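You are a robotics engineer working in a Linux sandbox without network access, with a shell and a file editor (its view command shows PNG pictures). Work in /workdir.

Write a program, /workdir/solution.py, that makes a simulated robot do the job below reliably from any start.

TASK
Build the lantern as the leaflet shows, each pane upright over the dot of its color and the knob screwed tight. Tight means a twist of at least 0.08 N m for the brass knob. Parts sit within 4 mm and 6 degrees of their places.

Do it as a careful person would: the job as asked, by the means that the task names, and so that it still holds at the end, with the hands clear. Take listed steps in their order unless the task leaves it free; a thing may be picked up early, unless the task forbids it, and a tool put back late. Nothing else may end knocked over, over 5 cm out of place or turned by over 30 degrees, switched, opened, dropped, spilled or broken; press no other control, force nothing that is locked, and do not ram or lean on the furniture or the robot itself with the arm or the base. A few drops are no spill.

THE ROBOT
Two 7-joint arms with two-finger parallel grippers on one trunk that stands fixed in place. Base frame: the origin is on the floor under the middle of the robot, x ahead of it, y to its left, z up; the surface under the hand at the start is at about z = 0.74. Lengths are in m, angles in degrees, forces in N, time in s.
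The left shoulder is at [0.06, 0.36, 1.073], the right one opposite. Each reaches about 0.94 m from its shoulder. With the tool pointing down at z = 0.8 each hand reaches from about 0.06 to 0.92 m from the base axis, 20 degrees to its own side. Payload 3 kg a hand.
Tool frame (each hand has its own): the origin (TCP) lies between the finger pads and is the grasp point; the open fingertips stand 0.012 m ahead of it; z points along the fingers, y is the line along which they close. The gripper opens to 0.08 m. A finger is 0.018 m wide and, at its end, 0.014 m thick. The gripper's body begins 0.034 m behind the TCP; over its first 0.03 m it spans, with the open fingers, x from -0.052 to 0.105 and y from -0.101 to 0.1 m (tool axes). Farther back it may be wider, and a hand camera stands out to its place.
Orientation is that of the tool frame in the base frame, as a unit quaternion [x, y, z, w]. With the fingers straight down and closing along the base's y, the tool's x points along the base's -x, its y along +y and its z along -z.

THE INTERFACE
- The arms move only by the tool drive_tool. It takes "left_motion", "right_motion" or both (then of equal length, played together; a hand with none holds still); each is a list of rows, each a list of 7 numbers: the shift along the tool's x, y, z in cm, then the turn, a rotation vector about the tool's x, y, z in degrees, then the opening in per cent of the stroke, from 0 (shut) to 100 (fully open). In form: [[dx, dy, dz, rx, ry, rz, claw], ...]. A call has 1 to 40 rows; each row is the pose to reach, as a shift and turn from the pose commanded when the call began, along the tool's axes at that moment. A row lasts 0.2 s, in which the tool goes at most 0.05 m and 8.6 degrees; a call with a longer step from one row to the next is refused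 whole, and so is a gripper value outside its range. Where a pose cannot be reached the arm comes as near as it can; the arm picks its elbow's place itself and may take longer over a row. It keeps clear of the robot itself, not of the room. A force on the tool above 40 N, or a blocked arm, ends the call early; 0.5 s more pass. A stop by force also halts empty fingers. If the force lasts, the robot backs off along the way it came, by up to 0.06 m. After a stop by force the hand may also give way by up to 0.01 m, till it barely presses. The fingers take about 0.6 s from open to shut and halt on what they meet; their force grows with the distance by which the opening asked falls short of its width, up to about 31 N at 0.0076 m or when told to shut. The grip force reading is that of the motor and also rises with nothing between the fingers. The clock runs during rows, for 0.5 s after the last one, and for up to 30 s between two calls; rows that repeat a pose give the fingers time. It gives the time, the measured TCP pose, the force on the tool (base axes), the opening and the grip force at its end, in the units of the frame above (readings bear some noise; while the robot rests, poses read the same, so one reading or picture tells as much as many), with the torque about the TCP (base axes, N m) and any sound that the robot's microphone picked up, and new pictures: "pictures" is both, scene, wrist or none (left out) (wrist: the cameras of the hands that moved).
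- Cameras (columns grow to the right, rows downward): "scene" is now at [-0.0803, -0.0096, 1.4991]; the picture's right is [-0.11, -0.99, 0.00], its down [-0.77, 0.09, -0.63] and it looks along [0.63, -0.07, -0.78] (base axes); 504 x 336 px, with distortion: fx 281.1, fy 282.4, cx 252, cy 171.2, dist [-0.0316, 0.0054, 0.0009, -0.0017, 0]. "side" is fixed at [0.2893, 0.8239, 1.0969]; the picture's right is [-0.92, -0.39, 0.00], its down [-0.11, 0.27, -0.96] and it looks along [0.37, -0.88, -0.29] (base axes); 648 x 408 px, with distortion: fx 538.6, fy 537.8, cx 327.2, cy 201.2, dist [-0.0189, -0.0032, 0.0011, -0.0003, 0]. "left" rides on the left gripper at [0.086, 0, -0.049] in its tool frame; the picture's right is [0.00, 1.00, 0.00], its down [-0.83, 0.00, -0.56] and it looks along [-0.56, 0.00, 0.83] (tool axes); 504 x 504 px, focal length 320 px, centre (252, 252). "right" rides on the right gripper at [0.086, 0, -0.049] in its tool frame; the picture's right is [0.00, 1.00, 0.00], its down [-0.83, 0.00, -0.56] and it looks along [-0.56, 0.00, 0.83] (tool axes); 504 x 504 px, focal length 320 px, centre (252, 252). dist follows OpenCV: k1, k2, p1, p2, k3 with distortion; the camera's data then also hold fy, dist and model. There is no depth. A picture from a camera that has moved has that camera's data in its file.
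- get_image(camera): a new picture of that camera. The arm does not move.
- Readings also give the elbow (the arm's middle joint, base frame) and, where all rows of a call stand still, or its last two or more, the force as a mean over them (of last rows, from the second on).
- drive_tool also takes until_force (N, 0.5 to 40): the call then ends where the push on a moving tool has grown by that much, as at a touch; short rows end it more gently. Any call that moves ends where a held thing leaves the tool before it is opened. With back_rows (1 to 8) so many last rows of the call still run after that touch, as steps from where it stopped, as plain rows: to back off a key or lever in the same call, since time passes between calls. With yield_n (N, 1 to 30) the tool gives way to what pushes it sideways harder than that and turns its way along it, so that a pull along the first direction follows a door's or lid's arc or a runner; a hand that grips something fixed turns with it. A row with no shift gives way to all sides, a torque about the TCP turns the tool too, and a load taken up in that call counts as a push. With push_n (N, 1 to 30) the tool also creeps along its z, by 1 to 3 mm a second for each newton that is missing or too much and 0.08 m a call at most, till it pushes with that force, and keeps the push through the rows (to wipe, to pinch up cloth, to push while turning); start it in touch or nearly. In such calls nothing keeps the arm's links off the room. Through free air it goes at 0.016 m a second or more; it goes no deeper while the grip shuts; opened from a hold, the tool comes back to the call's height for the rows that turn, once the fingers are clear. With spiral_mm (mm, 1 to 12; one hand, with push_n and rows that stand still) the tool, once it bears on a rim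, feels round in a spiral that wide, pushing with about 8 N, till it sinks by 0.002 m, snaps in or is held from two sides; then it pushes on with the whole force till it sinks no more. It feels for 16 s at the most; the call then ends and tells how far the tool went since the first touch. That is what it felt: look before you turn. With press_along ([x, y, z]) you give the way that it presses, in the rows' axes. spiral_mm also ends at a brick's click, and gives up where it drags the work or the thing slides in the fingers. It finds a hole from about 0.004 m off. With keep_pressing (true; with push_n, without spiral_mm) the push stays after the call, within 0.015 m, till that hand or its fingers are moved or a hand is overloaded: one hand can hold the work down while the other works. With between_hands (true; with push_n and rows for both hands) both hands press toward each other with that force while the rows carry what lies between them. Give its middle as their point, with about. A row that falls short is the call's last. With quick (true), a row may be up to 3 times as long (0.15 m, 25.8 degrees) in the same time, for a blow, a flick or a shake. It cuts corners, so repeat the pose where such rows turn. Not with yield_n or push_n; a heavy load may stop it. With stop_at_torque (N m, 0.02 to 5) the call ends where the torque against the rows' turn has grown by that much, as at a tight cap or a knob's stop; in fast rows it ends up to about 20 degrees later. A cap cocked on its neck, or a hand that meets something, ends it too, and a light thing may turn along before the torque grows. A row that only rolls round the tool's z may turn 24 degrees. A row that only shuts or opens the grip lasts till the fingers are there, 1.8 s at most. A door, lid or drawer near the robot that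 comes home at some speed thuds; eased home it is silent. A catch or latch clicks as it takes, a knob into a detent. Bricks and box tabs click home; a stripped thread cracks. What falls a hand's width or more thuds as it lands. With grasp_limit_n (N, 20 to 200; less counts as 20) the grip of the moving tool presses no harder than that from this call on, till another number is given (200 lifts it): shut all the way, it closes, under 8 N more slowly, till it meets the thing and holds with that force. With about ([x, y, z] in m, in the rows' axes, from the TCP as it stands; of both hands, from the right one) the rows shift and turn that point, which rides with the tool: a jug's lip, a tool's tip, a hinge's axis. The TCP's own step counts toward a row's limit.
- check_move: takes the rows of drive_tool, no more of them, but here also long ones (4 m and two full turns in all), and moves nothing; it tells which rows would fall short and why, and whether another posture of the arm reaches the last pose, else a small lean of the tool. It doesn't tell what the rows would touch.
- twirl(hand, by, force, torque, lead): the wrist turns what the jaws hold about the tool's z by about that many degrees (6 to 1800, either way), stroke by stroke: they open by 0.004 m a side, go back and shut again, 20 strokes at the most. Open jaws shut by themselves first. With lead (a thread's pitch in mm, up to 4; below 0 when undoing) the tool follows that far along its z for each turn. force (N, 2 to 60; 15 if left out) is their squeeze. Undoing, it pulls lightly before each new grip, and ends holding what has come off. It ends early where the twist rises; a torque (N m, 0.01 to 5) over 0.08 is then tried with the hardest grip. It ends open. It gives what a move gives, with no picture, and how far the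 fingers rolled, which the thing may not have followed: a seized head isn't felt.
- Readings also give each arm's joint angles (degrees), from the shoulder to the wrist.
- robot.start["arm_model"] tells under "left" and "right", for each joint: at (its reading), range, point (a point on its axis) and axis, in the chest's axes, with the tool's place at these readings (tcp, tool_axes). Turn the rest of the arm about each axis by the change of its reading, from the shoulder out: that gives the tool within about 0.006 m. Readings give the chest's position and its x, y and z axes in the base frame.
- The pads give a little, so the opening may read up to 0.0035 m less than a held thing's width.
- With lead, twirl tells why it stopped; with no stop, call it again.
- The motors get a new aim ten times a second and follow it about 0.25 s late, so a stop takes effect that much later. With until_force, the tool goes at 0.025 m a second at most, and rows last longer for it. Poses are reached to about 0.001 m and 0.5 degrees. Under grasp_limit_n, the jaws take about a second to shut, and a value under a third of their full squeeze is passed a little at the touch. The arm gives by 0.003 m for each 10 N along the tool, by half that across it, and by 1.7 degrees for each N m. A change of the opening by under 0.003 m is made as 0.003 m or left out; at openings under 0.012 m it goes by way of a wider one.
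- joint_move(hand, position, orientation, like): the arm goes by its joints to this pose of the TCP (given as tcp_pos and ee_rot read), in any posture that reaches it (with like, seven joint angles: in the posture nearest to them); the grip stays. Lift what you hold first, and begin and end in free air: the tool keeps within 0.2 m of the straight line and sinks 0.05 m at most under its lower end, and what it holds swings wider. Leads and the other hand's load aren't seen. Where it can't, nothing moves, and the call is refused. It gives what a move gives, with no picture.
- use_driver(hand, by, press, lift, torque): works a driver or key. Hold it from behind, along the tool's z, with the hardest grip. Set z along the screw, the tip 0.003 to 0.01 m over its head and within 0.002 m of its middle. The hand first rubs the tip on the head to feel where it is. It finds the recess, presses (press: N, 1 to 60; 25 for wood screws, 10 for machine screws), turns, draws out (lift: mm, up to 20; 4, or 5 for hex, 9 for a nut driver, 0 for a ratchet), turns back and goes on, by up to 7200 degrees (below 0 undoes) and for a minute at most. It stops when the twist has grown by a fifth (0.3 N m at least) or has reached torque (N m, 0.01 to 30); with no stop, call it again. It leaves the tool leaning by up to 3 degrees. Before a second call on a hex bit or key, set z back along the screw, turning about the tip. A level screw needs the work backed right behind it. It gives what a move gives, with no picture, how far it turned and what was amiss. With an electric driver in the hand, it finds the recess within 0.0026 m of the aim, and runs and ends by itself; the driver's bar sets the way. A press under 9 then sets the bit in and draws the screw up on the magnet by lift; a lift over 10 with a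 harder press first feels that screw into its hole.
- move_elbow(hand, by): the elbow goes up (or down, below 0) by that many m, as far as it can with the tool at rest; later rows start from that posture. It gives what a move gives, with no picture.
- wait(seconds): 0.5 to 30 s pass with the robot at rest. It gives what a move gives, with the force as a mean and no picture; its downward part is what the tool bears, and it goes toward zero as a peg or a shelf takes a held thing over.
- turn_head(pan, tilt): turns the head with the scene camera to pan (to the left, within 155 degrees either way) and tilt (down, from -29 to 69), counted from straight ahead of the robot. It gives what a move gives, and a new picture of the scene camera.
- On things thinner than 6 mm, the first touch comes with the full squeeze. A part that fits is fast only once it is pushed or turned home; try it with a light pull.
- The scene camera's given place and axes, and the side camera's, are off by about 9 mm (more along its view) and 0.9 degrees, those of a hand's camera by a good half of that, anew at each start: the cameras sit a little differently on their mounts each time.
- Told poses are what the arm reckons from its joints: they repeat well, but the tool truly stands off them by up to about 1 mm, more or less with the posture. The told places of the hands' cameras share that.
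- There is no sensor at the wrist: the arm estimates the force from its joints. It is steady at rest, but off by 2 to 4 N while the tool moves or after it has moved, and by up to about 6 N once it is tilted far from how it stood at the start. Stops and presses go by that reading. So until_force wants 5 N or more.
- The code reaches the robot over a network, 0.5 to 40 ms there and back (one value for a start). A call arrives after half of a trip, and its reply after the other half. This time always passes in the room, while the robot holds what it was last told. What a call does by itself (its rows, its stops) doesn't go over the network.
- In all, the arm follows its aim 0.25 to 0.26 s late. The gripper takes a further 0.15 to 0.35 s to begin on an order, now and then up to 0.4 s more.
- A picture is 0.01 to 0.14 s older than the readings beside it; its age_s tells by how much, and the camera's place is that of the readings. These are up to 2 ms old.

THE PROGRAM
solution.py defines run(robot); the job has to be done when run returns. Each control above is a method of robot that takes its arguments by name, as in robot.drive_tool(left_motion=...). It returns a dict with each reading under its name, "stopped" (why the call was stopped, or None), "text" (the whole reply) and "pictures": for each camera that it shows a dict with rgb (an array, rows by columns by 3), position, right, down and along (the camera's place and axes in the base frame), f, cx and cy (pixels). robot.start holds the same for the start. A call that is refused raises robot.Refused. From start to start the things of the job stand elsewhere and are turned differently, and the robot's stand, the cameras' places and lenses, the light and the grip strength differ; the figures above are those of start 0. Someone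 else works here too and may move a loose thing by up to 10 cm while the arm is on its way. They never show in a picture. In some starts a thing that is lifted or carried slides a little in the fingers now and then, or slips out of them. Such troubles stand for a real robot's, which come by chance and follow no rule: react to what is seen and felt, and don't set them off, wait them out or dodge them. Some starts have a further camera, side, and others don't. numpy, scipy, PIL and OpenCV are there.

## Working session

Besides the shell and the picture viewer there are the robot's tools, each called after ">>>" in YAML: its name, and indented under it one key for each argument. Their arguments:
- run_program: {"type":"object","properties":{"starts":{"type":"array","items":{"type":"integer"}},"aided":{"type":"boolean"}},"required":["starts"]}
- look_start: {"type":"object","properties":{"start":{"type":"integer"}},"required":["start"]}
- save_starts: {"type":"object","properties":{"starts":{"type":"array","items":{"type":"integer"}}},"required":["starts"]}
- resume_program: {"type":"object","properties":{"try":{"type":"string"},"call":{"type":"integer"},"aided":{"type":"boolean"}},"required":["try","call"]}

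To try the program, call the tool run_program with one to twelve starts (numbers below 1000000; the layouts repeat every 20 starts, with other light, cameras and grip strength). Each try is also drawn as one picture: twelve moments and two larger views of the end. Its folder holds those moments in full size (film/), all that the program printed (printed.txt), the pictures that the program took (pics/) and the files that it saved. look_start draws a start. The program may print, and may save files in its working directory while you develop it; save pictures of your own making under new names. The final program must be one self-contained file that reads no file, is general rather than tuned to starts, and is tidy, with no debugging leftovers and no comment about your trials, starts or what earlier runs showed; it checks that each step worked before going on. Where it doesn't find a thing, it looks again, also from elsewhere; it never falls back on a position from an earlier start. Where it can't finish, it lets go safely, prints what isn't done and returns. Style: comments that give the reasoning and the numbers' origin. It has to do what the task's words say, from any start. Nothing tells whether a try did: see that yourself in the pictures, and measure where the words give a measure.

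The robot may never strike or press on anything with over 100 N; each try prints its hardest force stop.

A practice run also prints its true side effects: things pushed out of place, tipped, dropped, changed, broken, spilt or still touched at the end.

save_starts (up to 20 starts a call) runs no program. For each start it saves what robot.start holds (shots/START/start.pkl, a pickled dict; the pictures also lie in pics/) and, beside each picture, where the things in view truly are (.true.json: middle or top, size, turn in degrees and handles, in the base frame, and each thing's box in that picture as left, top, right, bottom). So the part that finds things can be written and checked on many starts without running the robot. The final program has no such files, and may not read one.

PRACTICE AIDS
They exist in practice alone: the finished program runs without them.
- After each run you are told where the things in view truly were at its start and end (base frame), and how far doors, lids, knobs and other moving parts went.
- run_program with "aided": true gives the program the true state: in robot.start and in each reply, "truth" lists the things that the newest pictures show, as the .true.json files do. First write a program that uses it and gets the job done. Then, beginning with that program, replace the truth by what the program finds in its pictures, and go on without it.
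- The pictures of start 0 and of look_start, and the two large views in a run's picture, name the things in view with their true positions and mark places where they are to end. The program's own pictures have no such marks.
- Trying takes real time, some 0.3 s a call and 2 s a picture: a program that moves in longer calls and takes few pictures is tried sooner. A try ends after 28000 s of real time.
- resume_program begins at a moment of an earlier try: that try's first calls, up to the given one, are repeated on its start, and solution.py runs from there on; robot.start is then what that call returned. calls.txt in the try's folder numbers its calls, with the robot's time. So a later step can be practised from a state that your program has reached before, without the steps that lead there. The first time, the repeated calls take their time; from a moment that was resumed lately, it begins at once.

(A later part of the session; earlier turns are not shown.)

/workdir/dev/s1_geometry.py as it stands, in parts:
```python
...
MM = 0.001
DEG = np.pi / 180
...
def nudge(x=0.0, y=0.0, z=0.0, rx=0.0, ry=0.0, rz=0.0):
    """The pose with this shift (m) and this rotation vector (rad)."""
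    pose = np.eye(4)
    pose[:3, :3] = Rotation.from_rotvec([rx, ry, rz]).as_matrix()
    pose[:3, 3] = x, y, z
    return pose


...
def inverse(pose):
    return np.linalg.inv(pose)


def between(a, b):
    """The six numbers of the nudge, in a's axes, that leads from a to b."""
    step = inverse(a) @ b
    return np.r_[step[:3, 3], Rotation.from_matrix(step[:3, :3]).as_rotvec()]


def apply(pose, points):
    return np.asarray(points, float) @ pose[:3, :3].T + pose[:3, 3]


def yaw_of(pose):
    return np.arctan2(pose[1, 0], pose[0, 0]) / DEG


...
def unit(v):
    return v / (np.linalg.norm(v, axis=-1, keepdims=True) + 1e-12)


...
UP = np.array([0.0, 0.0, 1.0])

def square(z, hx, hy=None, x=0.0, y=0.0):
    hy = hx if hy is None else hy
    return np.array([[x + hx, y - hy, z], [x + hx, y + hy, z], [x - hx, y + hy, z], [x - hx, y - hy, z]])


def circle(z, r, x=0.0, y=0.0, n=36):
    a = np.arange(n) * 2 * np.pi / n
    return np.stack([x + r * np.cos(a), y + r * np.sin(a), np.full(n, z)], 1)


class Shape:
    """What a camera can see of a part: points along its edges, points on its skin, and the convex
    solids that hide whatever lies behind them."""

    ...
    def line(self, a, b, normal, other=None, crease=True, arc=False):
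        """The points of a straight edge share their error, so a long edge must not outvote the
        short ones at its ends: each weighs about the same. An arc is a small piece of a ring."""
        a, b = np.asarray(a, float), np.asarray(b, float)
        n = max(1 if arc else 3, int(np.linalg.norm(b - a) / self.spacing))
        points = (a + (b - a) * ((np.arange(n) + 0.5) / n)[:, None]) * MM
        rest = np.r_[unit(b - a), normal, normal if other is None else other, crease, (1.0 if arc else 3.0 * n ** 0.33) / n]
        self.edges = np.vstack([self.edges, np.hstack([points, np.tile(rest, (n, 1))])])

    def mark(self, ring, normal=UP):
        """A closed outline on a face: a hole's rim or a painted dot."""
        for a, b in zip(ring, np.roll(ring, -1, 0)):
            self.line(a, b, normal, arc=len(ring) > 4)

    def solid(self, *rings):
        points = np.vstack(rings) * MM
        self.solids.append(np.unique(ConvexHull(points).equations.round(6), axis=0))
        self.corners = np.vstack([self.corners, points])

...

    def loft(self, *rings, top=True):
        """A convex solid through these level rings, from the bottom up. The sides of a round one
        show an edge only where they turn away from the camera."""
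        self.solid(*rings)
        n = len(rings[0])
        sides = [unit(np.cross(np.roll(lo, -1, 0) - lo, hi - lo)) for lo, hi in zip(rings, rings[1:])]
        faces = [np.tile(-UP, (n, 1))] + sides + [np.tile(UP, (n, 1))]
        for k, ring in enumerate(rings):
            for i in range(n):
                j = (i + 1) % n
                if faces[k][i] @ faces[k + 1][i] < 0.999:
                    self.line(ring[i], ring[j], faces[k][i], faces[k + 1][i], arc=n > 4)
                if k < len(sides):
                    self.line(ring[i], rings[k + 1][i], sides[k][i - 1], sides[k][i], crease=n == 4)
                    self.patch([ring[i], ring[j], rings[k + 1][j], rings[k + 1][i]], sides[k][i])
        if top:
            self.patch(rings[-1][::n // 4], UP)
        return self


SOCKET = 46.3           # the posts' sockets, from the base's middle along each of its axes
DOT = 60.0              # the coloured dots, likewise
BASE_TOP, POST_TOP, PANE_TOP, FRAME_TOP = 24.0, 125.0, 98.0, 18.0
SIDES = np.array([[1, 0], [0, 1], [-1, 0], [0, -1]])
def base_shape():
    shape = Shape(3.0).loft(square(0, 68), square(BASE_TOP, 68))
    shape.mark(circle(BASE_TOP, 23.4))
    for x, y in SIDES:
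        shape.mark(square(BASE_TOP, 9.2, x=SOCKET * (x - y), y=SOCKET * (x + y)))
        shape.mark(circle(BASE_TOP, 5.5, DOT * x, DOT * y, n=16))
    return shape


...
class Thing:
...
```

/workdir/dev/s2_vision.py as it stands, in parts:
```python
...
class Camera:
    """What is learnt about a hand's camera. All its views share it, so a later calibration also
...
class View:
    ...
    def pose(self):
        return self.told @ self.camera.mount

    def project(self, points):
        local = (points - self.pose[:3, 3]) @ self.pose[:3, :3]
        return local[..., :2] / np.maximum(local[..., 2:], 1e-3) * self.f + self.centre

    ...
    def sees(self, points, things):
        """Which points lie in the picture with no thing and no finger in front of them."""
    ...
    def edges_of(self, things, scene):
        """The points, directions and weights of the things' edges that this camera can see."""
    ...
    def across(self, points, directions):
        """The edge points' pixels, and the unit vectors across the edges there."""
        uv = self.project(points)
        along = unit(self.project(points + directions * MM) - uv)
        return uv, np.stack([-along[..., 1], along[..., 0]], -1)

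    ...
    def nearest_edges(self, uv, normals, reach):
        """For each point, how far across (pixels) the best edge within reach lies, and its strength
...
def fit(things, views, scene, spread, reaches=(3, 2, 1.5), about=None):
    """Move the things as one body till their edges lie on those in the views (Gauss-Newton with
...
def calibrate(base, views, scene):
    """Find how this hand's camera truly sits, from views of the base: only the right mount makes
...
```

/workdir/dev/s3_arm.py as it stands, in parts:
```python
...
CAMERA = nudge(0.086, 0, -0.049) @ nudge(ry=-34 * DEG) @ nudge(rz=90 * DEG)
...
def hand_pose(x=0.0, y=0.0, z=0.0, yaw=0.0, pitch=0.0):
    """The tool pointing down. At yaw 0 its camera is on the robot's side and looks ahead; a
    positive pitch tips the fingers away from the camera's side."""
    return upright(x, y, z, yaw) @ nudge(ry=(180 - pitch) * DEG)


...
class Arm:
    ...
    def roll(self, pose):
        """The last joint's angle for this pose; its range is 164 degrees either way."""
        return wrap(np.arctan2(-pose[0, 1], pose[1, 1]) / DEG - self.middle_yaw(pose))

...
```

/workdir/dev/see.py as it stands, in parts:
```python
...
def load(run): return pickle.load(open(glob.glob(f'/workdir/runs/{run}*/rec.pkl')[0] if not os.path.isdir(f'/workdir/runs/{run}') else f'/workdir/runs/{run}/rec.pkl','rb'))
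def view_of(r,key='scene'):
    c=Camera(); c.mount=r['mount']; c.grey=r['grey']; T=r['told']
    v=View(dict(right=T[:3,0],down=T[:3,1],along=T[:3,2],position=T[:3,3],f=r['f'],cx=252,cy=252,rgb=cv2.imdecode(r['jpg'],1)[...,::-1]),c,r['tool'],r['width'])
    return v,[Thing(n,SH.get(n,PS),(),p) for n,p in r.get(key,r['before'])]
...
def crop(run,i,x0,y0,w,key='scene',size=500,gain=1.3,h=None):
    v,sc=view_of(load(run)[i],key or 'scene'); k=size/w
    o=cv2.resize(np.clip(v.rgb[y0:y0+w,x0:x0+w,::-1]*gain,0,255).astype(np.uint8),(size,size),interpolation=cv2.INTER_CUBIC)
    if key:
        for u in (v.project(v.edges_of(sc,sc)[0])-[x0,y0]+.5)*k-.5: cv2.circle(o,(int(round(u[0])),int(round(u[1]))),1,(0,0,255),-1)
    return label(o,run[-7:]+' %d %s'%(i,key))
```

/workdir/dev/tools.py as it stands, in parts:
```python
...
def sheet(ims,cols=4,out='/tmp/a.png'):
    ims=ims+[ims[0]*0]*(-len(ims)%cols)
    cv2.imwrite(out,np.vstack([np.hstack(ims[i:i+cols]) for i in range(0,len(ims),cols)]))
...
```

View /tmp/a.png

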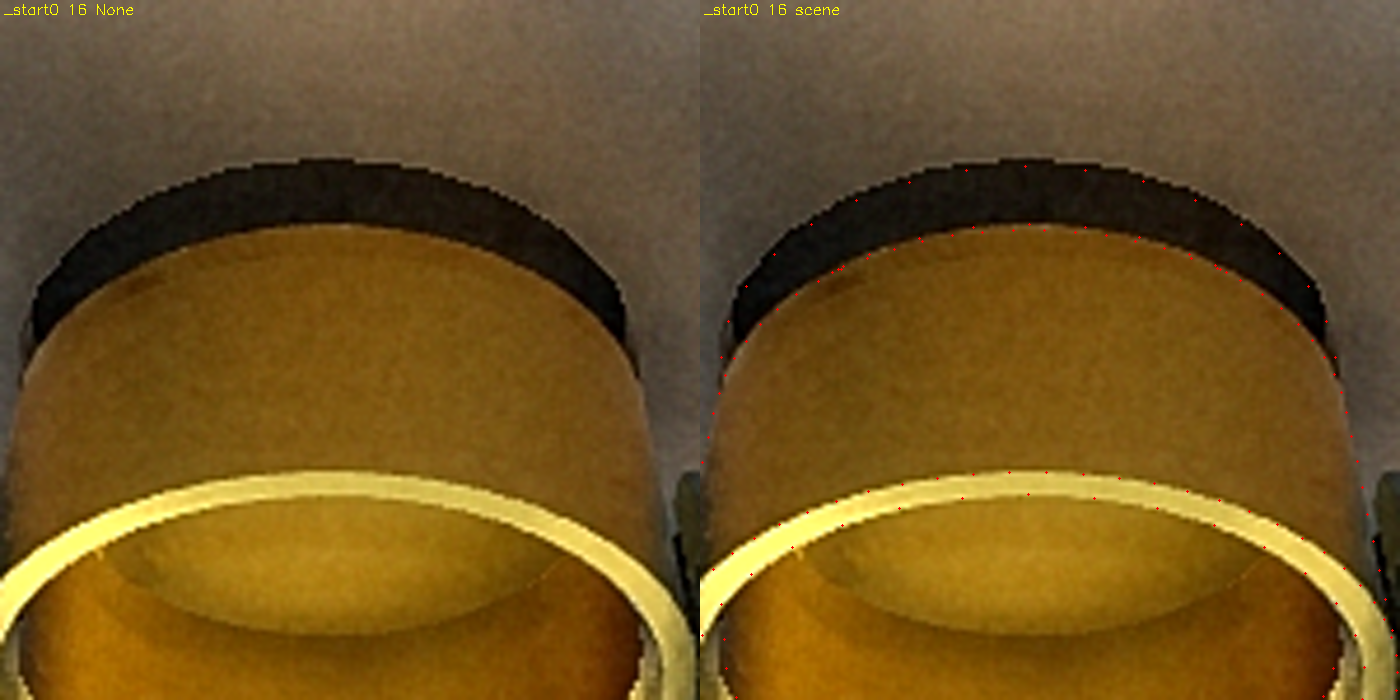

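```bash
cd /workdir; cat > /tmp/r.py <<'E'
__name__='x'; exec(open('/workdir/dev/see.py').read())
def bres(v,th,sc):
    pts,dirs,w=v.edges_of([th],sc)
    uv,n=v.across(pts,dirs); off,st=v.nearest_edges(uv,n,2.5)
    loc=apply(inverse(th.pose),pts)/MM; d=dirs@th.pose[:3,:3]
    out={}
    for p,dd,o,s,nn,u in zip(loc,d,off,st,n,uv):
        if s<.3: continue
        r=np.hypot(*p[:2]); m=np.abs(p[:2]).max()
        if m>67.5: k='edge z%d %d%d'%(round(p[2]/24)*24,round(p[0]/100) if abs(p[0])>67.5 else 0,round(p[1]/100) if abs(p[1])>67.5 else 0); c=np.zeros(2)
        elif r<25: k='recess'; c=np.zeros(2)
        elif np.abs(p[:2]).min()<8: c=np.round(p[:2]/60)*60; k='dot %d %d'%tuple(c)
        else: c=np.sign(p[:2])*46.3; k='sock %d%d'%tuple(np.sign(c))
        nrm=np.cross(dd,UP)
        if np.linalg.norm(nrm)<.5: continue
        nrm*=np.sign(nrm[:2]@(p[:2]-c))
        if k[:4] in('sock','dot ') : k+=' %d'%(round(np.arctan2(nrm[1],nrm[0])/np.pi*2)%4)
        g=(v.project(apply(th.pose,(p+nrm)*MM))-u)@nn
        out.setdefault(k,[]).append(o/g)
    print('   '+'; '.join('%s:%.2f'%(k,np.median(x)) for k,x in sorted(out.items()) if len(x)>1))
for run,idx in (('011_start0',(14,15,16)),('011_start2',(14,15,16))):
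    rec=load(run)
    for i in idx:
        v,sc=view_of(rec[i]); th=[t for t in sc if t.name=='base'][0]; cup=[t for t in sc if t.name=='cup'][0]
        p0=th.pose
        print(run,i,'tool',v.fingers.at*1000,Rotation.from_matrix(v.fingers.pose[:3,:3]@hand_pose(yaw=0)[:3,:3].T).as_euler('ZYX',degrees=True),'told in tool',between(v.fingers.pose@CAMERA,v.told)*np.repeat([1000,1/DEG],3))
        q=fit([th],[v],sc,[3*MM,3*MM,3*MM,0,0,3*DEG]); print('  level',q,th.at*1000)
        q=fit([th],[v],sc,[3*MM,3*MM,3*MM,DEG,DEG,3*DEG],about=th.pose@nudge(z=.024)); print('  free',q,apply(th.pose,[0,0,.024])*1000,between(p0,th.pose)[3:]/DEG)
        bres(v,th,sc)
E
python /tmp/r.py
```

```text
011_start0 14 tool [643.5  17.  819.1] [73.42 -0.37 -0.27] told in tool [-0.73  0.11  0.14 -0.1   0.02  0.02]
  level 0.898402025709847 [642.37  17.7  740.31]
  free 0.8569145920903553 [642.41  17.77 764.31] [ 0.26 -0.26 -0.02]
   dot -60 0 0:0.09; dot -60 0 1:0.25; dot -60 0 2:-0.10; dot -60 0 3:-0.26; dot 0 -60 0:0.27; dot 0 -60 1:0.18; dot 0 -60 2:-0.02; dot 0 -60 3:0.01; dot 0 60 2:0.04; dot 0 60 3:-0.10; dot 60 0 0:0.15; dot 60 0 1:0.23; dot 60 0 2:-0.28; dot 60 0 3:-0.24; edge z24 -10:0.40; edge z24 0-1:0.39; edge z24 01:-0.72; edge z24 10:-0.68; recess:0.14; sock -1-1 0:-0.02; sock -1-1 1:-0.02; sock -1-1 2:-0.01; sock -1-1 3:0.02; sock -11 0:-0.07; sock -11 1:-0.23; sock -11 2:-0.03; sock -11 3:-0.01; sock 1-1 0:-0.10; sock 1-1 1:-0.01; sock 1-1 2:-0.01; sock 1-1 3:0.00
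011_start0 15 tool [642.9  17.4 799.3] [73.33  0.09  0.07] told in tool [-0.69  0.03  0.19 -0.19 -0.   -0.  ]
  level 0.8764231977066982 [642.53  17.43 740.49]
  free 0.8766212075332417 [642.54  17.44 764.48] [-0.01  0.01 -0.  ]
   dot -60 0 0:0.16; dot -60 0 1:0.21; dot -60 0 2:-0.25; dot -60 0 3:-0.25; dot 0 -60 0:0.23; dot 0 -60 1:0.26; dot 0 -60 2:0.04; dot 0 -60 3:-0.04; edge z24 -10:0.34; edge z24 0-1:0.34; edge z24 01:-0.37; edge z24 10:-0.32; recess:0.19; sock -1-1 0:-0.02; sock -1-1 1:-0.03; sock -1-1 2:-0.01; sock -1-1 3:0.02; sock -11 0:-0.01; sock -11 1:-0.00; sock -11 2:-0.14; sock -11 3:-0.04; sock 1-1 0:0.03; sock 1-1 1:0.04; sock 1-1 2:-0.03; sock 1-1 3:-0.02
011_start0 16 tool [642.   18.  787.5] [73.33  0.48 -0.07] told in tool [-0.63  0.46 -0.03 -0.1   0.03 -0.01]
  level 0.82371969433128 [642.59  17.6  740.74]
  free 0.8160166309082627 [642.57  17.56 764.74] [ 0.05 -0.06  0.04]
   dot -60 0 0:0.21; dot -60 0 1:0.23; dot -60 0 2:-0.24; dot -60 0 3:-0.32; dot 0 -60 0:0.25; dot 0 -60 1:0.28; dot 0 -60 2:0.02; dot 0 -60 3:-0.03; edge z24 -10:0.34; edge z24 0-1:0.34; edge z24 01:-0.02; edge z24 10:-0.05; recess:0.20; sock -1-1 0:-0.02; sock -1-1 1:-0.02; sock -1-1 2:-0.00; sock -1-1 3:0.02; sock -11 0:0.04; sock -11 1:0.00; sock -11 2:-0.13; sock -11 3:-0.02; sock 1-1 0:0.06; sock 1-1 1:0.07; sock 1-1 2:0.01; sock 1-1 3:-0.02; sock 11 0:-0.11; sock 11 1:0.28
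011_start2 14 tool [456.7  -8.2 819. ] [-93.89  -0.32   0.17] told in tool [ 0.81  0.65  4.96 -0.28 -0.11 -0.1 ]
  level 0.8676143721870184 [457.71  -8.37 740.64]
  free 0.8716811548691619 [457.71  -8.43 764.58] [-0.15 -0.12  0.01]
   dot -60 0 0:0.09; dot -60 0 1:-0.01; dot -60 0 2:0.10; dot -60 0 3:0.28; dot 0 -60 0:0.24; dot 0 -60 1:-0.33; dot 0 -60 2:-0.02; dot 0 60 0:0.39; dot 0 60 1:0.09; dot 0 60 2:0.22; dot 0 60 3:0.29; dot 60 0 1:-0.21; dot 60 0 2:-0.28; edge z24 -10:0.44; edge z24 0-1:-0.44; edge z24 01:0.61; edge z24 10:-0.40; recess:0.05; sock -1-1 0:-0.09; sock -1-1 1:-0.29; sock -1-1 2:-0.16; sock -1-1 3:-0.14; sock -11 0:-0.20; sock -11 1:-0.03; sock -11 2:-0.02; sock -11 3:-0.05; sock 11 0:-0.03; sock 11 1:-0.05; sock 11 2:-0.18; sock 11 3:-0.02
011_start2 15 tool [456.8  -7.8 798.4] [-93.81   0.32  -0.01] told in tool [ 0.72  0.64  4.98 -0.32 -0.02  0.01]
  level 0.8781427028642904 [457.82  -7.97 740.77]
  free 0.8547842648243275 [457.8   -7.91 764.79] [ 0.12  0.18 -0.13]
   dot -60 0 0:0.25; dot -60 0 1:0.01; dot -60 0 2:-0.02; dot -60 0 3:0.23; dot 0 60 0:0.15; dot 0 60 1:0.08; dot 0 60 2:0.43; dot 0 60 3:0.26; edge z24 -10:0.26; edge z24 0-1:-0.36; edge z24 01:0.41; edge z24 10:-0.26; recess:0.08; sock -1-1 0:-0.00; sock -1-1 1:-0.24; sock -1-1 2:-0.36; sock -1-1 3:-0.02; sock -11 0:-0.21; sock -11 1:-0.12; sock -11 2:-0.01; sock -11 3:-0.03; sock 11 0:-0.01; sock 11 1:-0.05; sock 11 2:-0.06; sock 11 3:0.02
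011_start2 16 tool [456.8  -8.  787. ] [-93.81  -0.16   0.01] told in tool [ 1.01  0.69  5.01 -0.33 -0.06 -0.02]
  level 0.8527910265740072 [457.83  -8.2  740.89]
  free 0.8316369813820634 [457.83  -8.25 764.82] [-0.08 -0.08 -0.12]
   dot -60 0 0:0.22; dot -60 0 1:-0.03; dot -60 0 2:-0.01; dot -60 0 3:0.40; dot 0 60 0:0.38; dot 0 60 1:0.10; dot 0 60 2:0.20; dot 0 60 3:0.27; edge z24 -10:0.34; edge z24 0-1:-0.15; edge z24 01:0.46; edge z24 10:-0.15; recess:0.06; sock -1-1 0:-0.03; sock -1-1 1:-0.24; sock -1-1 2:-0.21; sock -1-1 3:-0.07; sock -11 0:0.12; sock -11 1:-0.00; sock -11 2:-0.01; sock -11 3:-0.01; sock 1-1 0:0.47; sock 1-1 3:0.27; sock 11 0:-0.02; sock 11 1:-0.04; sock 11 2:-0.20; sock 11 3:0.00
```

```bash
cd /workdir; cat > /tmp/m.py <<'E'
__name__='x'; exec(open('/workdir/dev/see.py').read())
def at(run,i,name,p,w,key=None,size=450,gain=2.0):
    v,sc=view_of(load(run)[i]); th=[t for t in sc if t.name==name][0]
    u=v.project(apply(th.pose,np.array(p)*MM)); x0,y0=np.clip(u-w/2,0,504-w).astype(int)
    return crop(run,i,x0,y0,w,key,size,gain)
ims=[at('011_start0',15,'base',(-68,-68,24),60),at('011_start0',15,'base',(-68,-68,24),60,'scene'),at('011_start0',14,'base',(68,-68,24),60,'scene'),
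at('011_start0',6,'base',(-68,68,24),50),at('011_start2',15,'base',(-68,0,24),70),at('011_start2',15,'base',(-68,68,24),70,'scene')]
sheet(ims,3)
E
python /tmp/m.py
```

```text
(no output)
```

View /tmp/a.png

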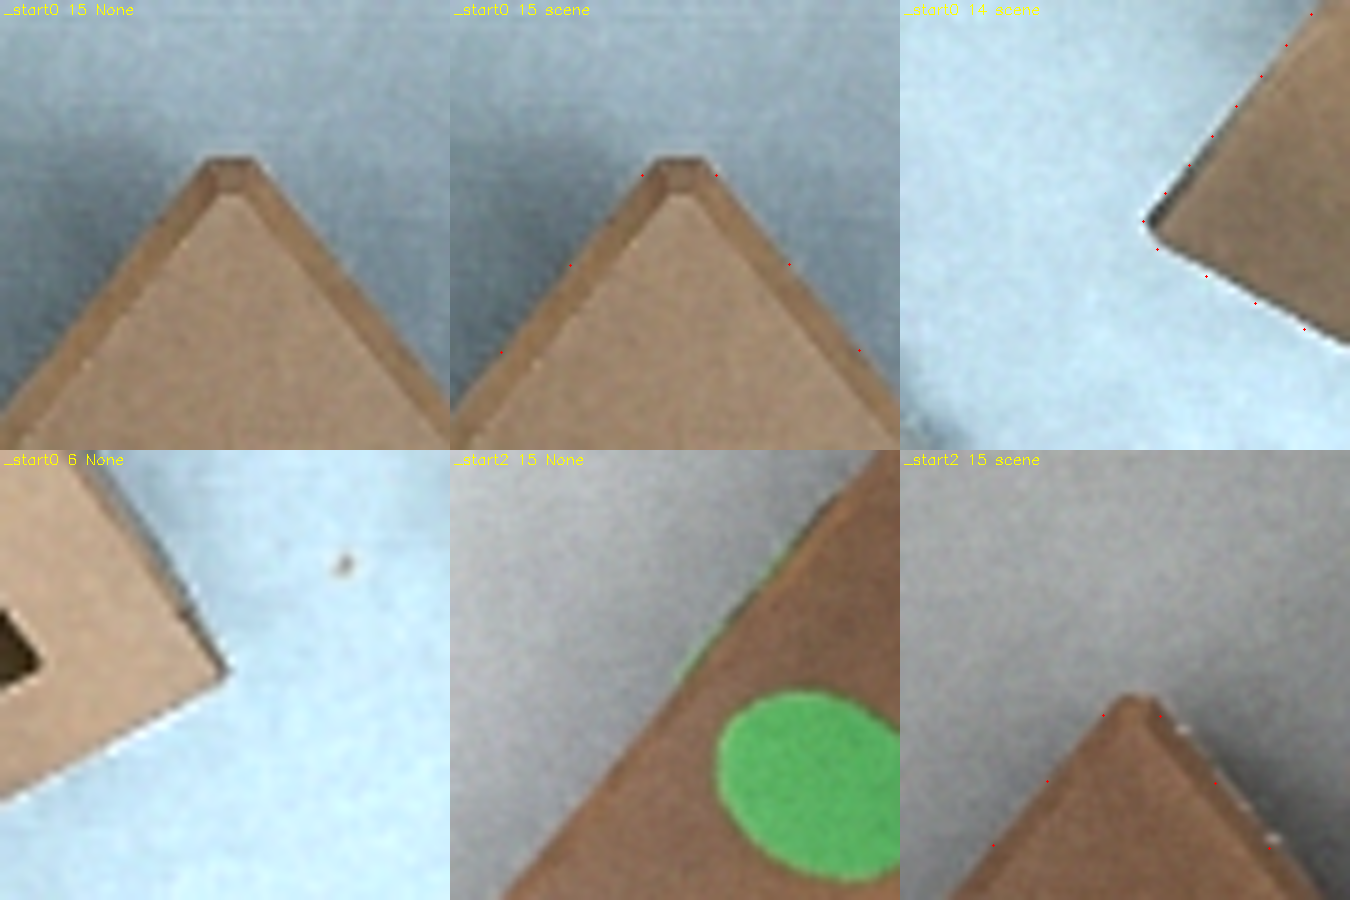

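```bash
cd /workdir; grep -n "TAKE\|PUT" runs/011_start0/log.txt; tail -42 runs/011_start0/log.txt | cut -c1-150 | head -30; cat >> dev/see.py <<'E'
def at(run,i,name,p,w,key=None,size=450,gain=1.5,k=0):
    v,sc=view_of(load(run)[i]); th=[t for t in sc if name in t.name][k]
    u=v.project(apply(th.pose,np.array(p)*MM)); x0,y0=np.clip(u-w/2,0,504-w).astype(int)
    return crop(run,i,x0,y0,w,key,size,gain)
E
```

```text
14:  76.8 #11 TAKE cup right roll -7 [0.412 -0.095 0.740]
42: 122.1 #17  PUT cup [0.8 0.1 -0.2][0.12 0.12 0.00]
43: 122.1 #17 TAKE tea light right roll 3 [0.493 0.026 0.740]
50: 139.4 #20 TAKE tea light left roll -0 [0.437 -0.014 0.740]
81: 179.3 #26  PUT tea light [0.4 0.3 1.4][-0.22 0.04 0.22]
92: 190.5 #28 TAKE post left roll 116 [0.650 0.374 0.746]
124: 232.7 #34  PUT post [-0.2 -0.4 0.7][-0.08 0.48 -0.20]
125: 232.7 #34 TAKE post left roll 125 [0.619 0.277 0.746]
157: 277.6 #40  PUT post [0.3 -0.8 0.6][0.03 -0.03 0.31]
158: 277.6 #40 TAKE post left roll -50 [0.603 0.230 0.746]
190: 314.9 #46  PUT post [0.5 -1.2 1.1][-0.03 -0.01 0.25]
191: 314.9 #46 TAKE post left roll -60 [0.637 0.327 0.746]
223: 351.6 #52  PUT post [0.1 -2.1 1.9][0.08 -0.05 0.18]
224: 351.6 #52 TAKE green pane right roll 3 [0.660 -0.209 0.745]
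 391.3 #59     fit base 7 0.77 [-0.1 -0.1 0.8][0.00 0.00 0.02]
 391.3 #59    track base True colour 0.79 [-0.1 -0.1 0.1][0.00 0.00 0.02]
 391.3 #59     fit post 1 0.94 [0.1 -0.0 -0.0][-0.01 -0.11 0.06]
 391.3 #59     fit post 1 0.87 [0.1 0.0 -0.0][0.05 -0.05 0.10]
 391.3 #59    goal off nominal [1.2 0.2 0.0][0.00 0.00 1.20] part off goal [-0.6 0.7 123.7][0.25 -0.04 0.15]
 393.5 #60     fit green pane 1 0.87 [-0.3 -0.4 0.1][0.03 0.08 -0.04]
 393.5 #60    hold 0.8714285714285714 [-0.3 -0.4 0.1][0.03 0.08 -0.04] w 0.0022
 393.5 #60     fit base 7 0.76 [0.2 -0.0 0.5][0.00 0.00 0.01]
 393.5 #60    track base True colour 0.80 [0.2 -0.0 -0.2][0.00 0.00 0.01]
 393.5 #60     fit post 1 0.90 [0.0 -0.0 0.0][-0.02 -0.03 -0.02]
 393.5 #60     fit post 1 0.89 [0.1 0.1 -0.0][0.03 -0.07 0.03]
 393.5 #60    goal off nominal [1.1 0.2 0.0][0.00 0.00 1.18] part off goal [0.2 0.2 112.3][0.71 -0.24 0.23]
 396.1 #60   right feel stopped in row 9 (right hand): touch err [-0.6 -0.5 -8.0][0.28 -0.43 -0.01] F [-2.0, -1.8, -0.5] w 0.0022 green pane z 133.3
 400.8 #61     fit green pane 1 0.88 [0.5 -0.2 -0.2][-0.03 -0.22 0.18]
 400.8 #61    hold 0.883495145631068 [0.5 -0.2 -0.2][-0.03 -0.22 0.18] w 0.0022
 400.8 #61     fit base 7 0.77 [-0.1 0.0 1.1][0.00 0.00 -0.05]
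 400.8 #61    track base True colour 0.78 [-0.1 0.0 0.6][0.00 0.00 -0.05]
 400.8 #61     fit post 1 0.92 [0.0 0.0 -0.0][-0.00 0.01 0.02]
 400.8 #61     fit post 1 0.92 [-0.2 0.0 -0.0][-0.10 0.08 0.26]
 400.8 #61    goal off nominal [1.0 0.2 0.0][0.00 0.00 1.18] part off goal [-0.9 -0.6 143.4][-0.08 0.16 -1.14]
 402.9 #62     fit green pane 1 0.89 [-0.3 0.2 0.1][0.05 0.13 -0.31]
 402.9 #62    hold 0.8932038834951457 [-0.3 0.2 0.1][0.05 0.13 -0.31] w 0.0022
 402.9 #62     fit base 7 0.76 [0.1 0.0 0.7][0.00 0.00 0.04]
 402.9 #62    track base True colour 0.80 [0.1 0.0 -0.4][0.00 0.00 0.04]
 402.9 #62     fit post 1 0.92 [-0.0 0.0 -0.0][0.02 0.02 -0.03]
 402.9 #62     fit post 1 0.90 [0.1 0.1 -0.0][0.03 -0.03 0.02]
 402.9 #62    goal off nominal [1.0 0.2 0.0][0.00 0.00 1.19] part off goal [-0.3 -0.0 124.8][0.30 -0.05 -0.58]
 405.1 #63     fit green pane 1 0.86 [-0.1 -0.2 0.2][0.04 0.06 0.18]
 405.1 #63    hold 0.8640776699029126 [-0.1 -0.2 0.2][0.04 0.06 0.18] w 0.0022
 405.1 #63     fit base 7 0.76 [0.3 -0.1 0.6][0.00 0.00 0.02]
```

```bash
cd /workdir; cat > /tmp/m.py <<'E'
__name__='x'; exec(open('/workdir/dev/see.py').read())
R='011_start0'
ims=[crop(R,33,0,0,504,None),crop(R,57,0,0,504,None),at(R,33,'post',(0,0,115),130,None,500),
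at(R,57,'green',(41,0,90),130,None,500),at(R,57,'green',(-41,0,90),130,None,500),crop(R,25,150,200,210,None)]
sheet(ims,3)
E
python /tmp/m.py
```

```text
(no output)
```

View /tmp/a.png

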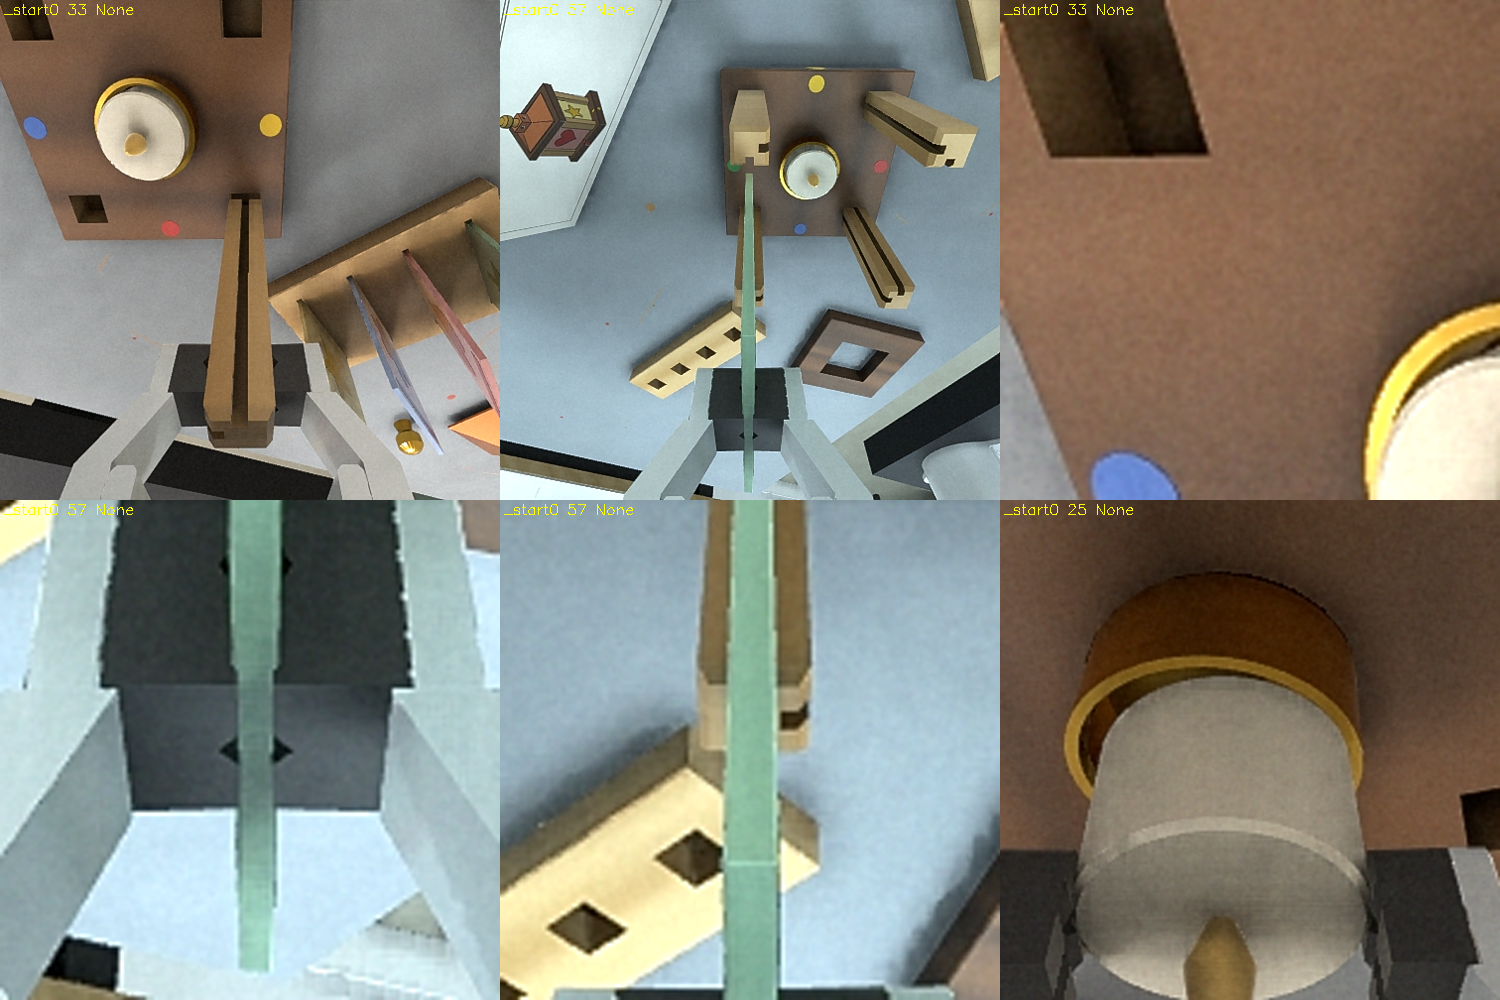

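```bash
cd /workdir/dev; python - <<'E'
s=open('s1_geometry.py').read()
s=s.replace('''def square(z, hx, hy=None, x=0.0, y=0.0):
    hy = hx if hy is None else hy
    return np.array([[x + hx, y - hy, z], [x + hx, y + hy, z], [x - hx, y + hy, z], [x - hx, y - hy, z]])
''','''def square(z, hx, hy=None, x=0.0, y=0.0):
    hy = hx if hy is None else hy
    return np.array([[x + hx, y - hy, z], [x + hx, y + hy, z], [x - hx, y + hy, z], [x - hx, y - hy, z]])


def bevelled(hx, hy, height, bevel):
    """The rings of a box with all its edges bevelled."""
    def ring(z, inset):
        corners = square(z, hx - inset, hy - inset)
        return np.array([corner + unit(corners[(i + k) % 4] - corner) * bevel for i, corner in enumerate(corners) for k in (-1, 1)])

    return ring(0, bevel), ring(bevel, 0), ring(height - bevel, 0), ring(height, bevel)
''')
s=s.replace('''        a, b = np.asarray(a, float), np.asarray(b, float)
        n = max(''','''        a, b = np.asarray(a, float), np.asarray(b, float)
        if np.linalg.norm(b - a) < 2.5 and not arc:
            return
        n = max(''')
s=s.replace('''    def loft(self, *rings, top=True):
        """A convex solid through these level rings, from the bottom up. The sides of a round one
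        show an edge only where they turn away from the camera."""''','''    def loft(self, *rings, top=True, sharp=True):
        """A convex solid through these level rings, from the bottom up. Rounded sides, and edges
        that are not sharp, show truly only where they turn away from the camera."""''')
s=s.replace('''faces[k][i], faces[k + 1][i], arc=n > 4)''','''faces[k][i], faces[k + 1][i], sharp, arc=n > 8)''')
open('s1_geometry.py','w').write(s)
E
cat > refine.py <<'E'
"""refine(shape_fn, params, free, cases): cases = [(view, pose, scene, spread)]"""
__name__='x'; exec(open('/workdir/dev/see.py').read())
def visible(view,thing,scene):
    e=thing.shape.edges
    sight=unit(apply(inverse(thing.pose),view.pose[:3,3])-e[:,:3])
    a,b=(sight*e[:,6:9]).sum(1)>.03,(sight*e[:,9:12]).sum(1)>.03
    m=np.where(e[:,12]>0,a|b,a!=b); m[m]=view.sees(apply(thing.pose,e[m,:3]),{thing,*scene}); return m
def refine(fn,P,free,cases,iters=5,reach=2):
    P=dict(P); poses=[c[1] for c in cases]
    for it in range(iters):
        sh=fn(**P); D=[]
        for k in free:
            for h in (1e-3,-1e-3):
                e=fn(**{**P,k:P[k]+h}).edges
                if e.shape==sh.edges.shape: D.append((e[:,:3]-sh.edges[:,:3])/h); break
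        H=np.eye(len(free))/1.0**2; g=np.zeros(len(free)); res=[]; per=[]
        for ci,(v,_,sc,spread) in enumerate(cases):
            th=Thing('t',sh,(),poses[ci]); spread=np.array(spread)
            q=fit([th],[v],sc,spread,(3,2,1.5) if it==0 else (2,1.5)); poses[ci]=th.pose
            m=visible(v,th,sc); e=sh.edges[m]
            if q<.5: continue
            pts=apply(th.pose,e[:,:3]); uv,n=v.across(pts,e[:,3:6]@th.pose[:3,:3].T); off,st=v.nearest_edges(uv,n,reach)
            tc=inverse(v.pose)@th.pose; seen=apply(tc,e[:,:3])
            sl=np.c_[n,-(n*seen[:,:2]).sum(1)/seen[:,2]]*v.f/seen[:,2:]@tc[:3,:3]
            A=np.hstack([sl,np.cross(e[:,:3],sl)])*spread; B=np.stack([(sl*d[m]).sum(1) for d in D],1)
            w=e[:,13]*st/(1+(off/.6)**2)**2
            AA=np.linalg.inv(A.T*w@A+np.eye(6)); AB=A.T*w@B
            Hi=B.T*w@B-AB.T@AA@AB; gi=B.T@(w*off)-AB.T@AA@(A.T@(w*off))
            H+=Hi; g+=gi; res.append(np.average(np.abs(off).clip(max=1),weights=e[:,13]*st))
        d=np.linalg.solve(H,g)
        for k,x in zip(free,d): P[k]+=x
    sd=np.sqrt(np.diag(np.linalg.inv(H)))
    print('n',len(res),'res %.3f'%np.mean(res),' '.join('%s=%.2f(%.2f)'%(k,P[k],s) for k,s in zip(free,sd)))
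    return P,poses
def cases_of(run,name,idx,spread,k=0):
    rec=load(run); out=[]
    for i in idx:
        v,sc=view_of(rec[i]); th=[t for t in sc if t.name==name or (name=='pane' and t.name==rec[i]['held'])]
        if name=='post' and rec[i]['held']=='post': th=[min(th,key=lambda t:np.linalg.norm(apply(t.pose,[0,0,.113])-v.fingers.at))]
        if th: out.append((v,th[k].pose,[t for t in sc if t is not th[k]],spread))
    return out
FREE=[3*MM]*3+[.2*DEG,.2*DEG,3*DEG]
E
cat > /tmp/r.py <<'E'
exec(open('/workdir/dev/refine.py').read())
def base(half=68,bev=1.2,sock=46.,sh=9.2,rec=23.4,dot=59.6,dz=.4,dr=5.5):
    s=Shape(3.0).loft(*bevelled(half,half,24,bev),sharp=False)
    s.mark(circle(24,rec))
    for x,y in SIDES:
        s.mark(square(24,sh,x=sock*(x-y),y=sock*(x+y))); s.mark(circle(24+dz,dr,dot*x,dot*y,n=16))
    return s
P=dict(half=68,bev=1.2,sock=46.,sh=9.2,rec=23.4,dot=59.6,dz=.4,dr=5.5)
for run in ('011_start0','011_start2'):
    for idx in ([14,15,16,17,23,24,25,31,32,33],range(3,12)):
        c=cases_of(run,'base',idx,FREE)
        _,ps=refine(base,P,[k for k in P if k!='half'],c,4); print(np.array([p[2,3]*1000 for p in ps]))
E
time python /tmp/r.py
```

```text
n 9 res 0.180 bev=0.94(0.11) sock=46.01(0.03) sh=9.10(0.02) rec=23.44(0.05) dot=59.54(0.05) dz=0.42(0.07) dr=5.52(0.03)
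[740.87 740.99 740.65 741.02 741.65 741.44 741.51 741.5  741.67 741.53]
n 7 res 0.137 bev=0.82(0.23) sock=46.07(0.08) sh=9.07(0.04) rec=23.39(0.07) dot=59.62(0.11) dz=0.29(0.15) dr=5.56(0.05)
[737.6  737.48 735.72 740.62 735.21 736.02 736.25 735.01 741.33]
n 10 res 0.212 bev=0.95(0.11) sock=45.99(0.03) sh=9.12(0.02) rec=23.40(0.05) dot=59.54(0.04) dz=0.37(0.07) dr=5.52(0.03)
[741.33 741.31 741.36 741.34 741.19 741.23 741.12 740.8  740.87 740.59]
n 8 res 0.161 bev=0.71(0.23) sock=46.12(0.07) sh=9.10(0.04) rec=23.43(0.07) dot=59.70(0.10) dz=0.32(0.14) dr=5.57(0.04)
[751.87 749.92 750.25 740.64 724.03 724.93 725.23 723.6  741.  ]
real	0m3.894s
user	0m3.822s
sys	0m0.213s
```

```bash
cd /workdir/dev; python - <<'E'
s=open('s1_geometry.py').read()
s=s.replace("SOCKET = 46.3 ","SOCKET = 46.0 ").replace("DOT = 60.0 ","DOT = 59.5 ")
s=s.replace("Shape(3.0).loft(square(0, 68), square(BASE_TOP, 68))","Shape(3.0).loft(*bevelled(68, 68, BASE_TOP, 1.0), sharp=False)")
s=s.replace("square(BASE_TOP, 9.2, x=","square(BASE_TOP, 9.1, x=").replace("circle(BASE_TOP, 5.5, DOT","circle(BASE_TOP + 0.4, 5.5, DOT")
open('s1_geometry.py','w').write(s)
E
cat > /tmp/r.py <<'E'
exec(open('/workdir/dev/refine.py').read())
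def recal(run):
    rec=load(run); M={}
    for idx in (range(3,7),range(8,12)):
        vs=[view_of(rec[i])[0] for i in idx]; cam=Camera()
        for v in vs: v.camera=cam
        b=[t for t in view_of(rec[11])[1] if t.name=='base'][0]
        e=calibrate(b,vs,[]); M[rec[idx[0]]['h']]=cam.mount
        print(run,rec[idx[0]]['h'],'%.1f'%(e*1000),between(np.eye(4),cam.mount)*np.repeat([1000,1/DEG],3),b.at*1000,yaw_of(b.pose))
    return M
_load=load; _C={}
def load(run):
    if run not in _C:
        _C[run]=_load(run); M=recal(run)
        for r in _C[run]: r['mount']=M[r['h']]
    return _C[run]
def post(h=9.,cw=2.,ch=3.,cw0=2.,ch0=3.,gw=2.1,gd=5.,L=125.):
    shape = Shape(2.0).loft(square(0, h-cw0), square(ch0, h), square(L-ch, h), square(L, h-cw))
    for out, across in ((np.eye(3)[0], np.eye(3)[1]), (np.eye(3)[1], np.eye(3)[0])):
        floor = (h-gd) * out + L * UP
        shape.line(floor - gw * across, floor + gw * across, UP)
        for lip in (gw * across, -gw * across):
            shape.line(h * out + lip + ch0 * UP, h * out + lip + (L-ch) * UP, out)
            shape.line(floor + lip, floor + lip + (gd-cw) * out, UP)
    return shape
def cup(r=23.,rim=23.,inner=21.,cw=1.5,ch=2.,th=19.8,tz=18.,H=20.):
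    shape = Shape(2.0).loft(circle(0, r-cw), circle(ch, r), circle(H, r),sharp=False)
    shape.edges=shape.edges[shape.edges[:,2]<(H-.3)*MM]
    shape.mark(circle(H, inner)); shape.mark(circle(H, rim))
    throat = circle(tz, th)
    for a, b in zip(throat, np.roll(throat, -1, 0)):
        shape.line(a, b, -unit((a + b) * [1, 1, 0]), arc=True)
    shape.solids = []
    shape.solid(circle(0, 21.3), circle(2, 22.8), circle(17, 22.8))
    return shape
def light(r=19.,b0=1.,b=1.,H=27.5):
    shape = Shape(2.0).loft(circle(0, r-b0),circle(b0, r), circle(H-b, r),circle(H,r-b),sharp=False)
    shape.solid(circle(27.5, 2, n=8), circle(34, 4.5, n=8), circle(46, 1, n=8))
    return shape
import inspect
def defaults(f): return {k:v.default for k,v in inspect.signature(f).parameters.items()}
def zs(c,ps): print('   z',np.array([p[2,3]*1000 for p in ps]),'\n   hold',*[between(v[0].fingers.pose,p)[:3]*1000 for v,p in zip(c,ps)])
if __name__=='x' and 'NOMAIN' not in globals():
  for run in ('011_start0','011_start2'):
    c=cases_of(run,'base',[14,15,16,17,23,24,25],FREE)
    print([ (fit([t:=Thing('b',base_shape(),(),x[1])],[x[0]],x[2],FREE),t.at*1000)[1] for x in c])
    c=cases_of(run,'cup',[12,13,14,15,16],[3*MM]*3+[.2*DEG,.2*DEG,0])
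    zs(c,refine(cup,defaults(cup),['rim','inner','cw','ch','th','tz'],c)[1])
    rec=load(run); idx=[i for i,r in enumerate(rec) if r['held']=='tea light']; idx=[idx[0]-2,idx[0]-1]+idx
    c=cases_of(run,'tea light',idx,[3*MM]*3+[.2*DEG,.2*DEG,0])
    zs(c,refine(light,defaults(light),['b0','b','H'],c)[1])
    idx=[i for i,r in enumerate(rec) if r['held']=='post']
    c=cases_of(run,'post',idx,[2*MM]*3+[DEG,DEG,DEG])
    if c: zs(c,refine(post,defaults(post),['h','cw','ch','cw0','ch0','gw','gd'],c)[1])
E
time python /tmp/r.py
```

```text
011_start0 right 0.3 [ 0.17 -4.21 -4.3   0.25 -0.   -0.01] [642.72  18.62 740.  ] 28.597996390348335
011_start0 left 0.2 [ 2.76  2.76 -2.31 -0.27 -0.15  0.21] [643.5   17.54 740.  ] 28.583215174651695
[array([642.83,  18.42, 740.12]), array([643.05,  18.26, 740.21]), array([643.13,  18.43, 740.38]), array([642.75,  18.55, 740.24]), array([643.47,  17.69, 740.53]), array([643.66,  17.85, 740.3 ]), array([643.49,  17.84, 740.38])]Traceback (most recent call last):
  File "/tmp/r.py", line 48, in <module>
    zs(c,refine(cup,defaults(cup),['rim','inner','cw','ch','th','tz'],c)[1])
         ~~~~~~^^^^^^^^^^^^^^^^^^^^^^^^^^^^^^^^^^^^^^^^^^^^^^^^^^^^^^^^^
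  File "<string>", line 29, in refine
ValueError: operands could not be broadcast together with shapes (6,6) (4,4) (6,6) 

real	0m1.571s
user	0m1.550s
sys	0m0.184s
```

```bash
cd /workdir/dev; sed -i 's/cw=1.5,ch=2.,th=19.8/cw=1.45,ch=1.9,th=19.8/; s/def cup(r=23.,rim=23.,inner=21.,/def cup(r=23.,rim=23.01,inner=21.01,/' /tmp/r.py; python - <<'E'
s=open('/workdir/dev/refine.py').read()
s=s.replace("break\n        H=","break\n            else: D.append(sh.edges[:,:3]*0)\n        H=")
open('/workdir/dev/refine.py','w').write(s)
E
time python /tmp/r.py
```

```text
011_start0 right 0.3 [ 0.17 -4.21 -4.3   0.25 -0.   -0.01] [642.72  18.62 740.  ] 28.597996390348335
011_start0 left 0.2 [ 2.76  2.76 -2.31 -0.27 -0.15  0.21] [643.5   17.54 740.  ] 28.583215174651695
[array([642.83,  18.42, 740.12]), array([643.05,  18.26, 740.21]), array([643.13,  18.43, 740.38]), array([642.75,  18.55, 740.24]), array([643.47,  17.69, 740.53]), array([643.66,  17.85, 740.3 ]), array([643.49,  17.84, 740.38])]
n 5 res 0.171 rim=23.09(0.07) inner=21.02(0.06) cw=1.30(0.27) ch=1.37(0.15) th=20.00(0.11) tz=17.96(0.09)
   z [740.3  740.21 798.37 778.58 767.11] 
   hold [ -0.9    1.27 109.4 ] [-1.52  0.42 59.38] [-2.1  -0.96 20.75] [-2.2  -0.94 20.72] [-2.21 -0.81 20.37]
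n 5 res 0.189 b0=1.50(0.65) b=0.95(0.43) H=27.24(0.66)
   z [740.45 740.64 813.97 793.64 781.7 ] 
   hold [  0.21  -0.75 122.05] [-0.47  0.17 83.76] [-0.5   0.08 31.24] [-0.4   0.21 31.56] [-0.39  0.26 31.4 ]
n 12 res 0.226 h=9.05(0.05) cw=2.00(0.03) ch=2.98(0.06) cw0=2.00(1.00) ch0=3.28(0.62) gw=2.03(0.03) gd=4.97(0.05)
   z [799.73 777.23 766.17 799.11 777.57 766.24 797.42 777.47 766.09 798.99 777.81 764.39] 
   hold [ -0.96   1.08 112.77] [ -1.19   0.66 112.97] [ -1.34   0.79 112.83] [ -2.85  -0.02 113.1 ] [ -2.8   -0.16 113.01] [ -2.91   0.15 113.03] [ -0.23  -1.48 113.68] [ -0.13  -1.12 113.23] [  0.17  -1.21 113.21] [ -1.16  -0.34 112.91] [ -1.24  -0.54 112.59] [ -1.03  -0.55 112.7 ]
011_start2 right 0.2 [-2.62 -0.84 11.39  0.24  0.49  0.24] [457.86  -8.75 740.  ] -49.10255576087761
011_start2 left 0.3 [  2.07  -3.3  -17.07   0.36   0.02  -0.31] [457.54  -9.67 740.  ] -49.13103142192993
[array([457.63,  -9.2 , 740.18]), array([457.76,  -8.96, 740.13]), array([457.78,  -9.25, 740.2 ]), array([457.64,  -8.82, 740.17]), array([457.72,  -8.84, 740.17]), array([457.84,  -8.62, 740.2 ]), array([457.81,  -8.8 , 740.09])]
n 5 res 0.247 rim=23.17(0.08) inner=20.99(0.07) cw=1.26(0.24) ch=1.36(0.19) th=20.01(0.12) tz=17.92(0.11)
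   z [740.41 740.1  798.34 777.82 766.64] 
   hold [  1.09   0.19 109.69] [-1.41  0.13 59.7 ] [-2.08  0.52 20.67] [-2.03  0.5  20.57] [-1.87  0.76 20.37]
n 5 res 0.169 b0=1.54(0.64) b=0.73(0.32) H=27.16(0.65)
   z [739.8  740.28 813.43 793.87 782.   781.7 ] 
   hold [ -0.17   0.45 122.5 ] [-1.21  0.23 84.32] [-2.43 -0.59 32.87] [-2.59 -0.7  32.7 ] [-0.9  -0.57 32.68] [-2.83 -0.81 32.95]
n 6 res 0.218 h=9.01(0.07) cw=1.92(0.06) ch=3.07(0.06) cw0=2.00(1.00) ch0=3.13(0.73) gw=2.05(0.03) gd=4.91(0.07)
   z [797.75 778.43 765.94 797.77 777.46 765.21 766.03] 
   hold [ -2.23   1.03 113.84] [ -2.4    1.02 113.76] [ -2.75   0.99 114.05] [  1.13   0.21 113.53] [  0.56   0.32 114.04] [  0.34   0.33 113.8 ] [  0.5   -0.22 114.07]
real	0m6.355s
user	0m6.260s
sys	0m0.272s
```

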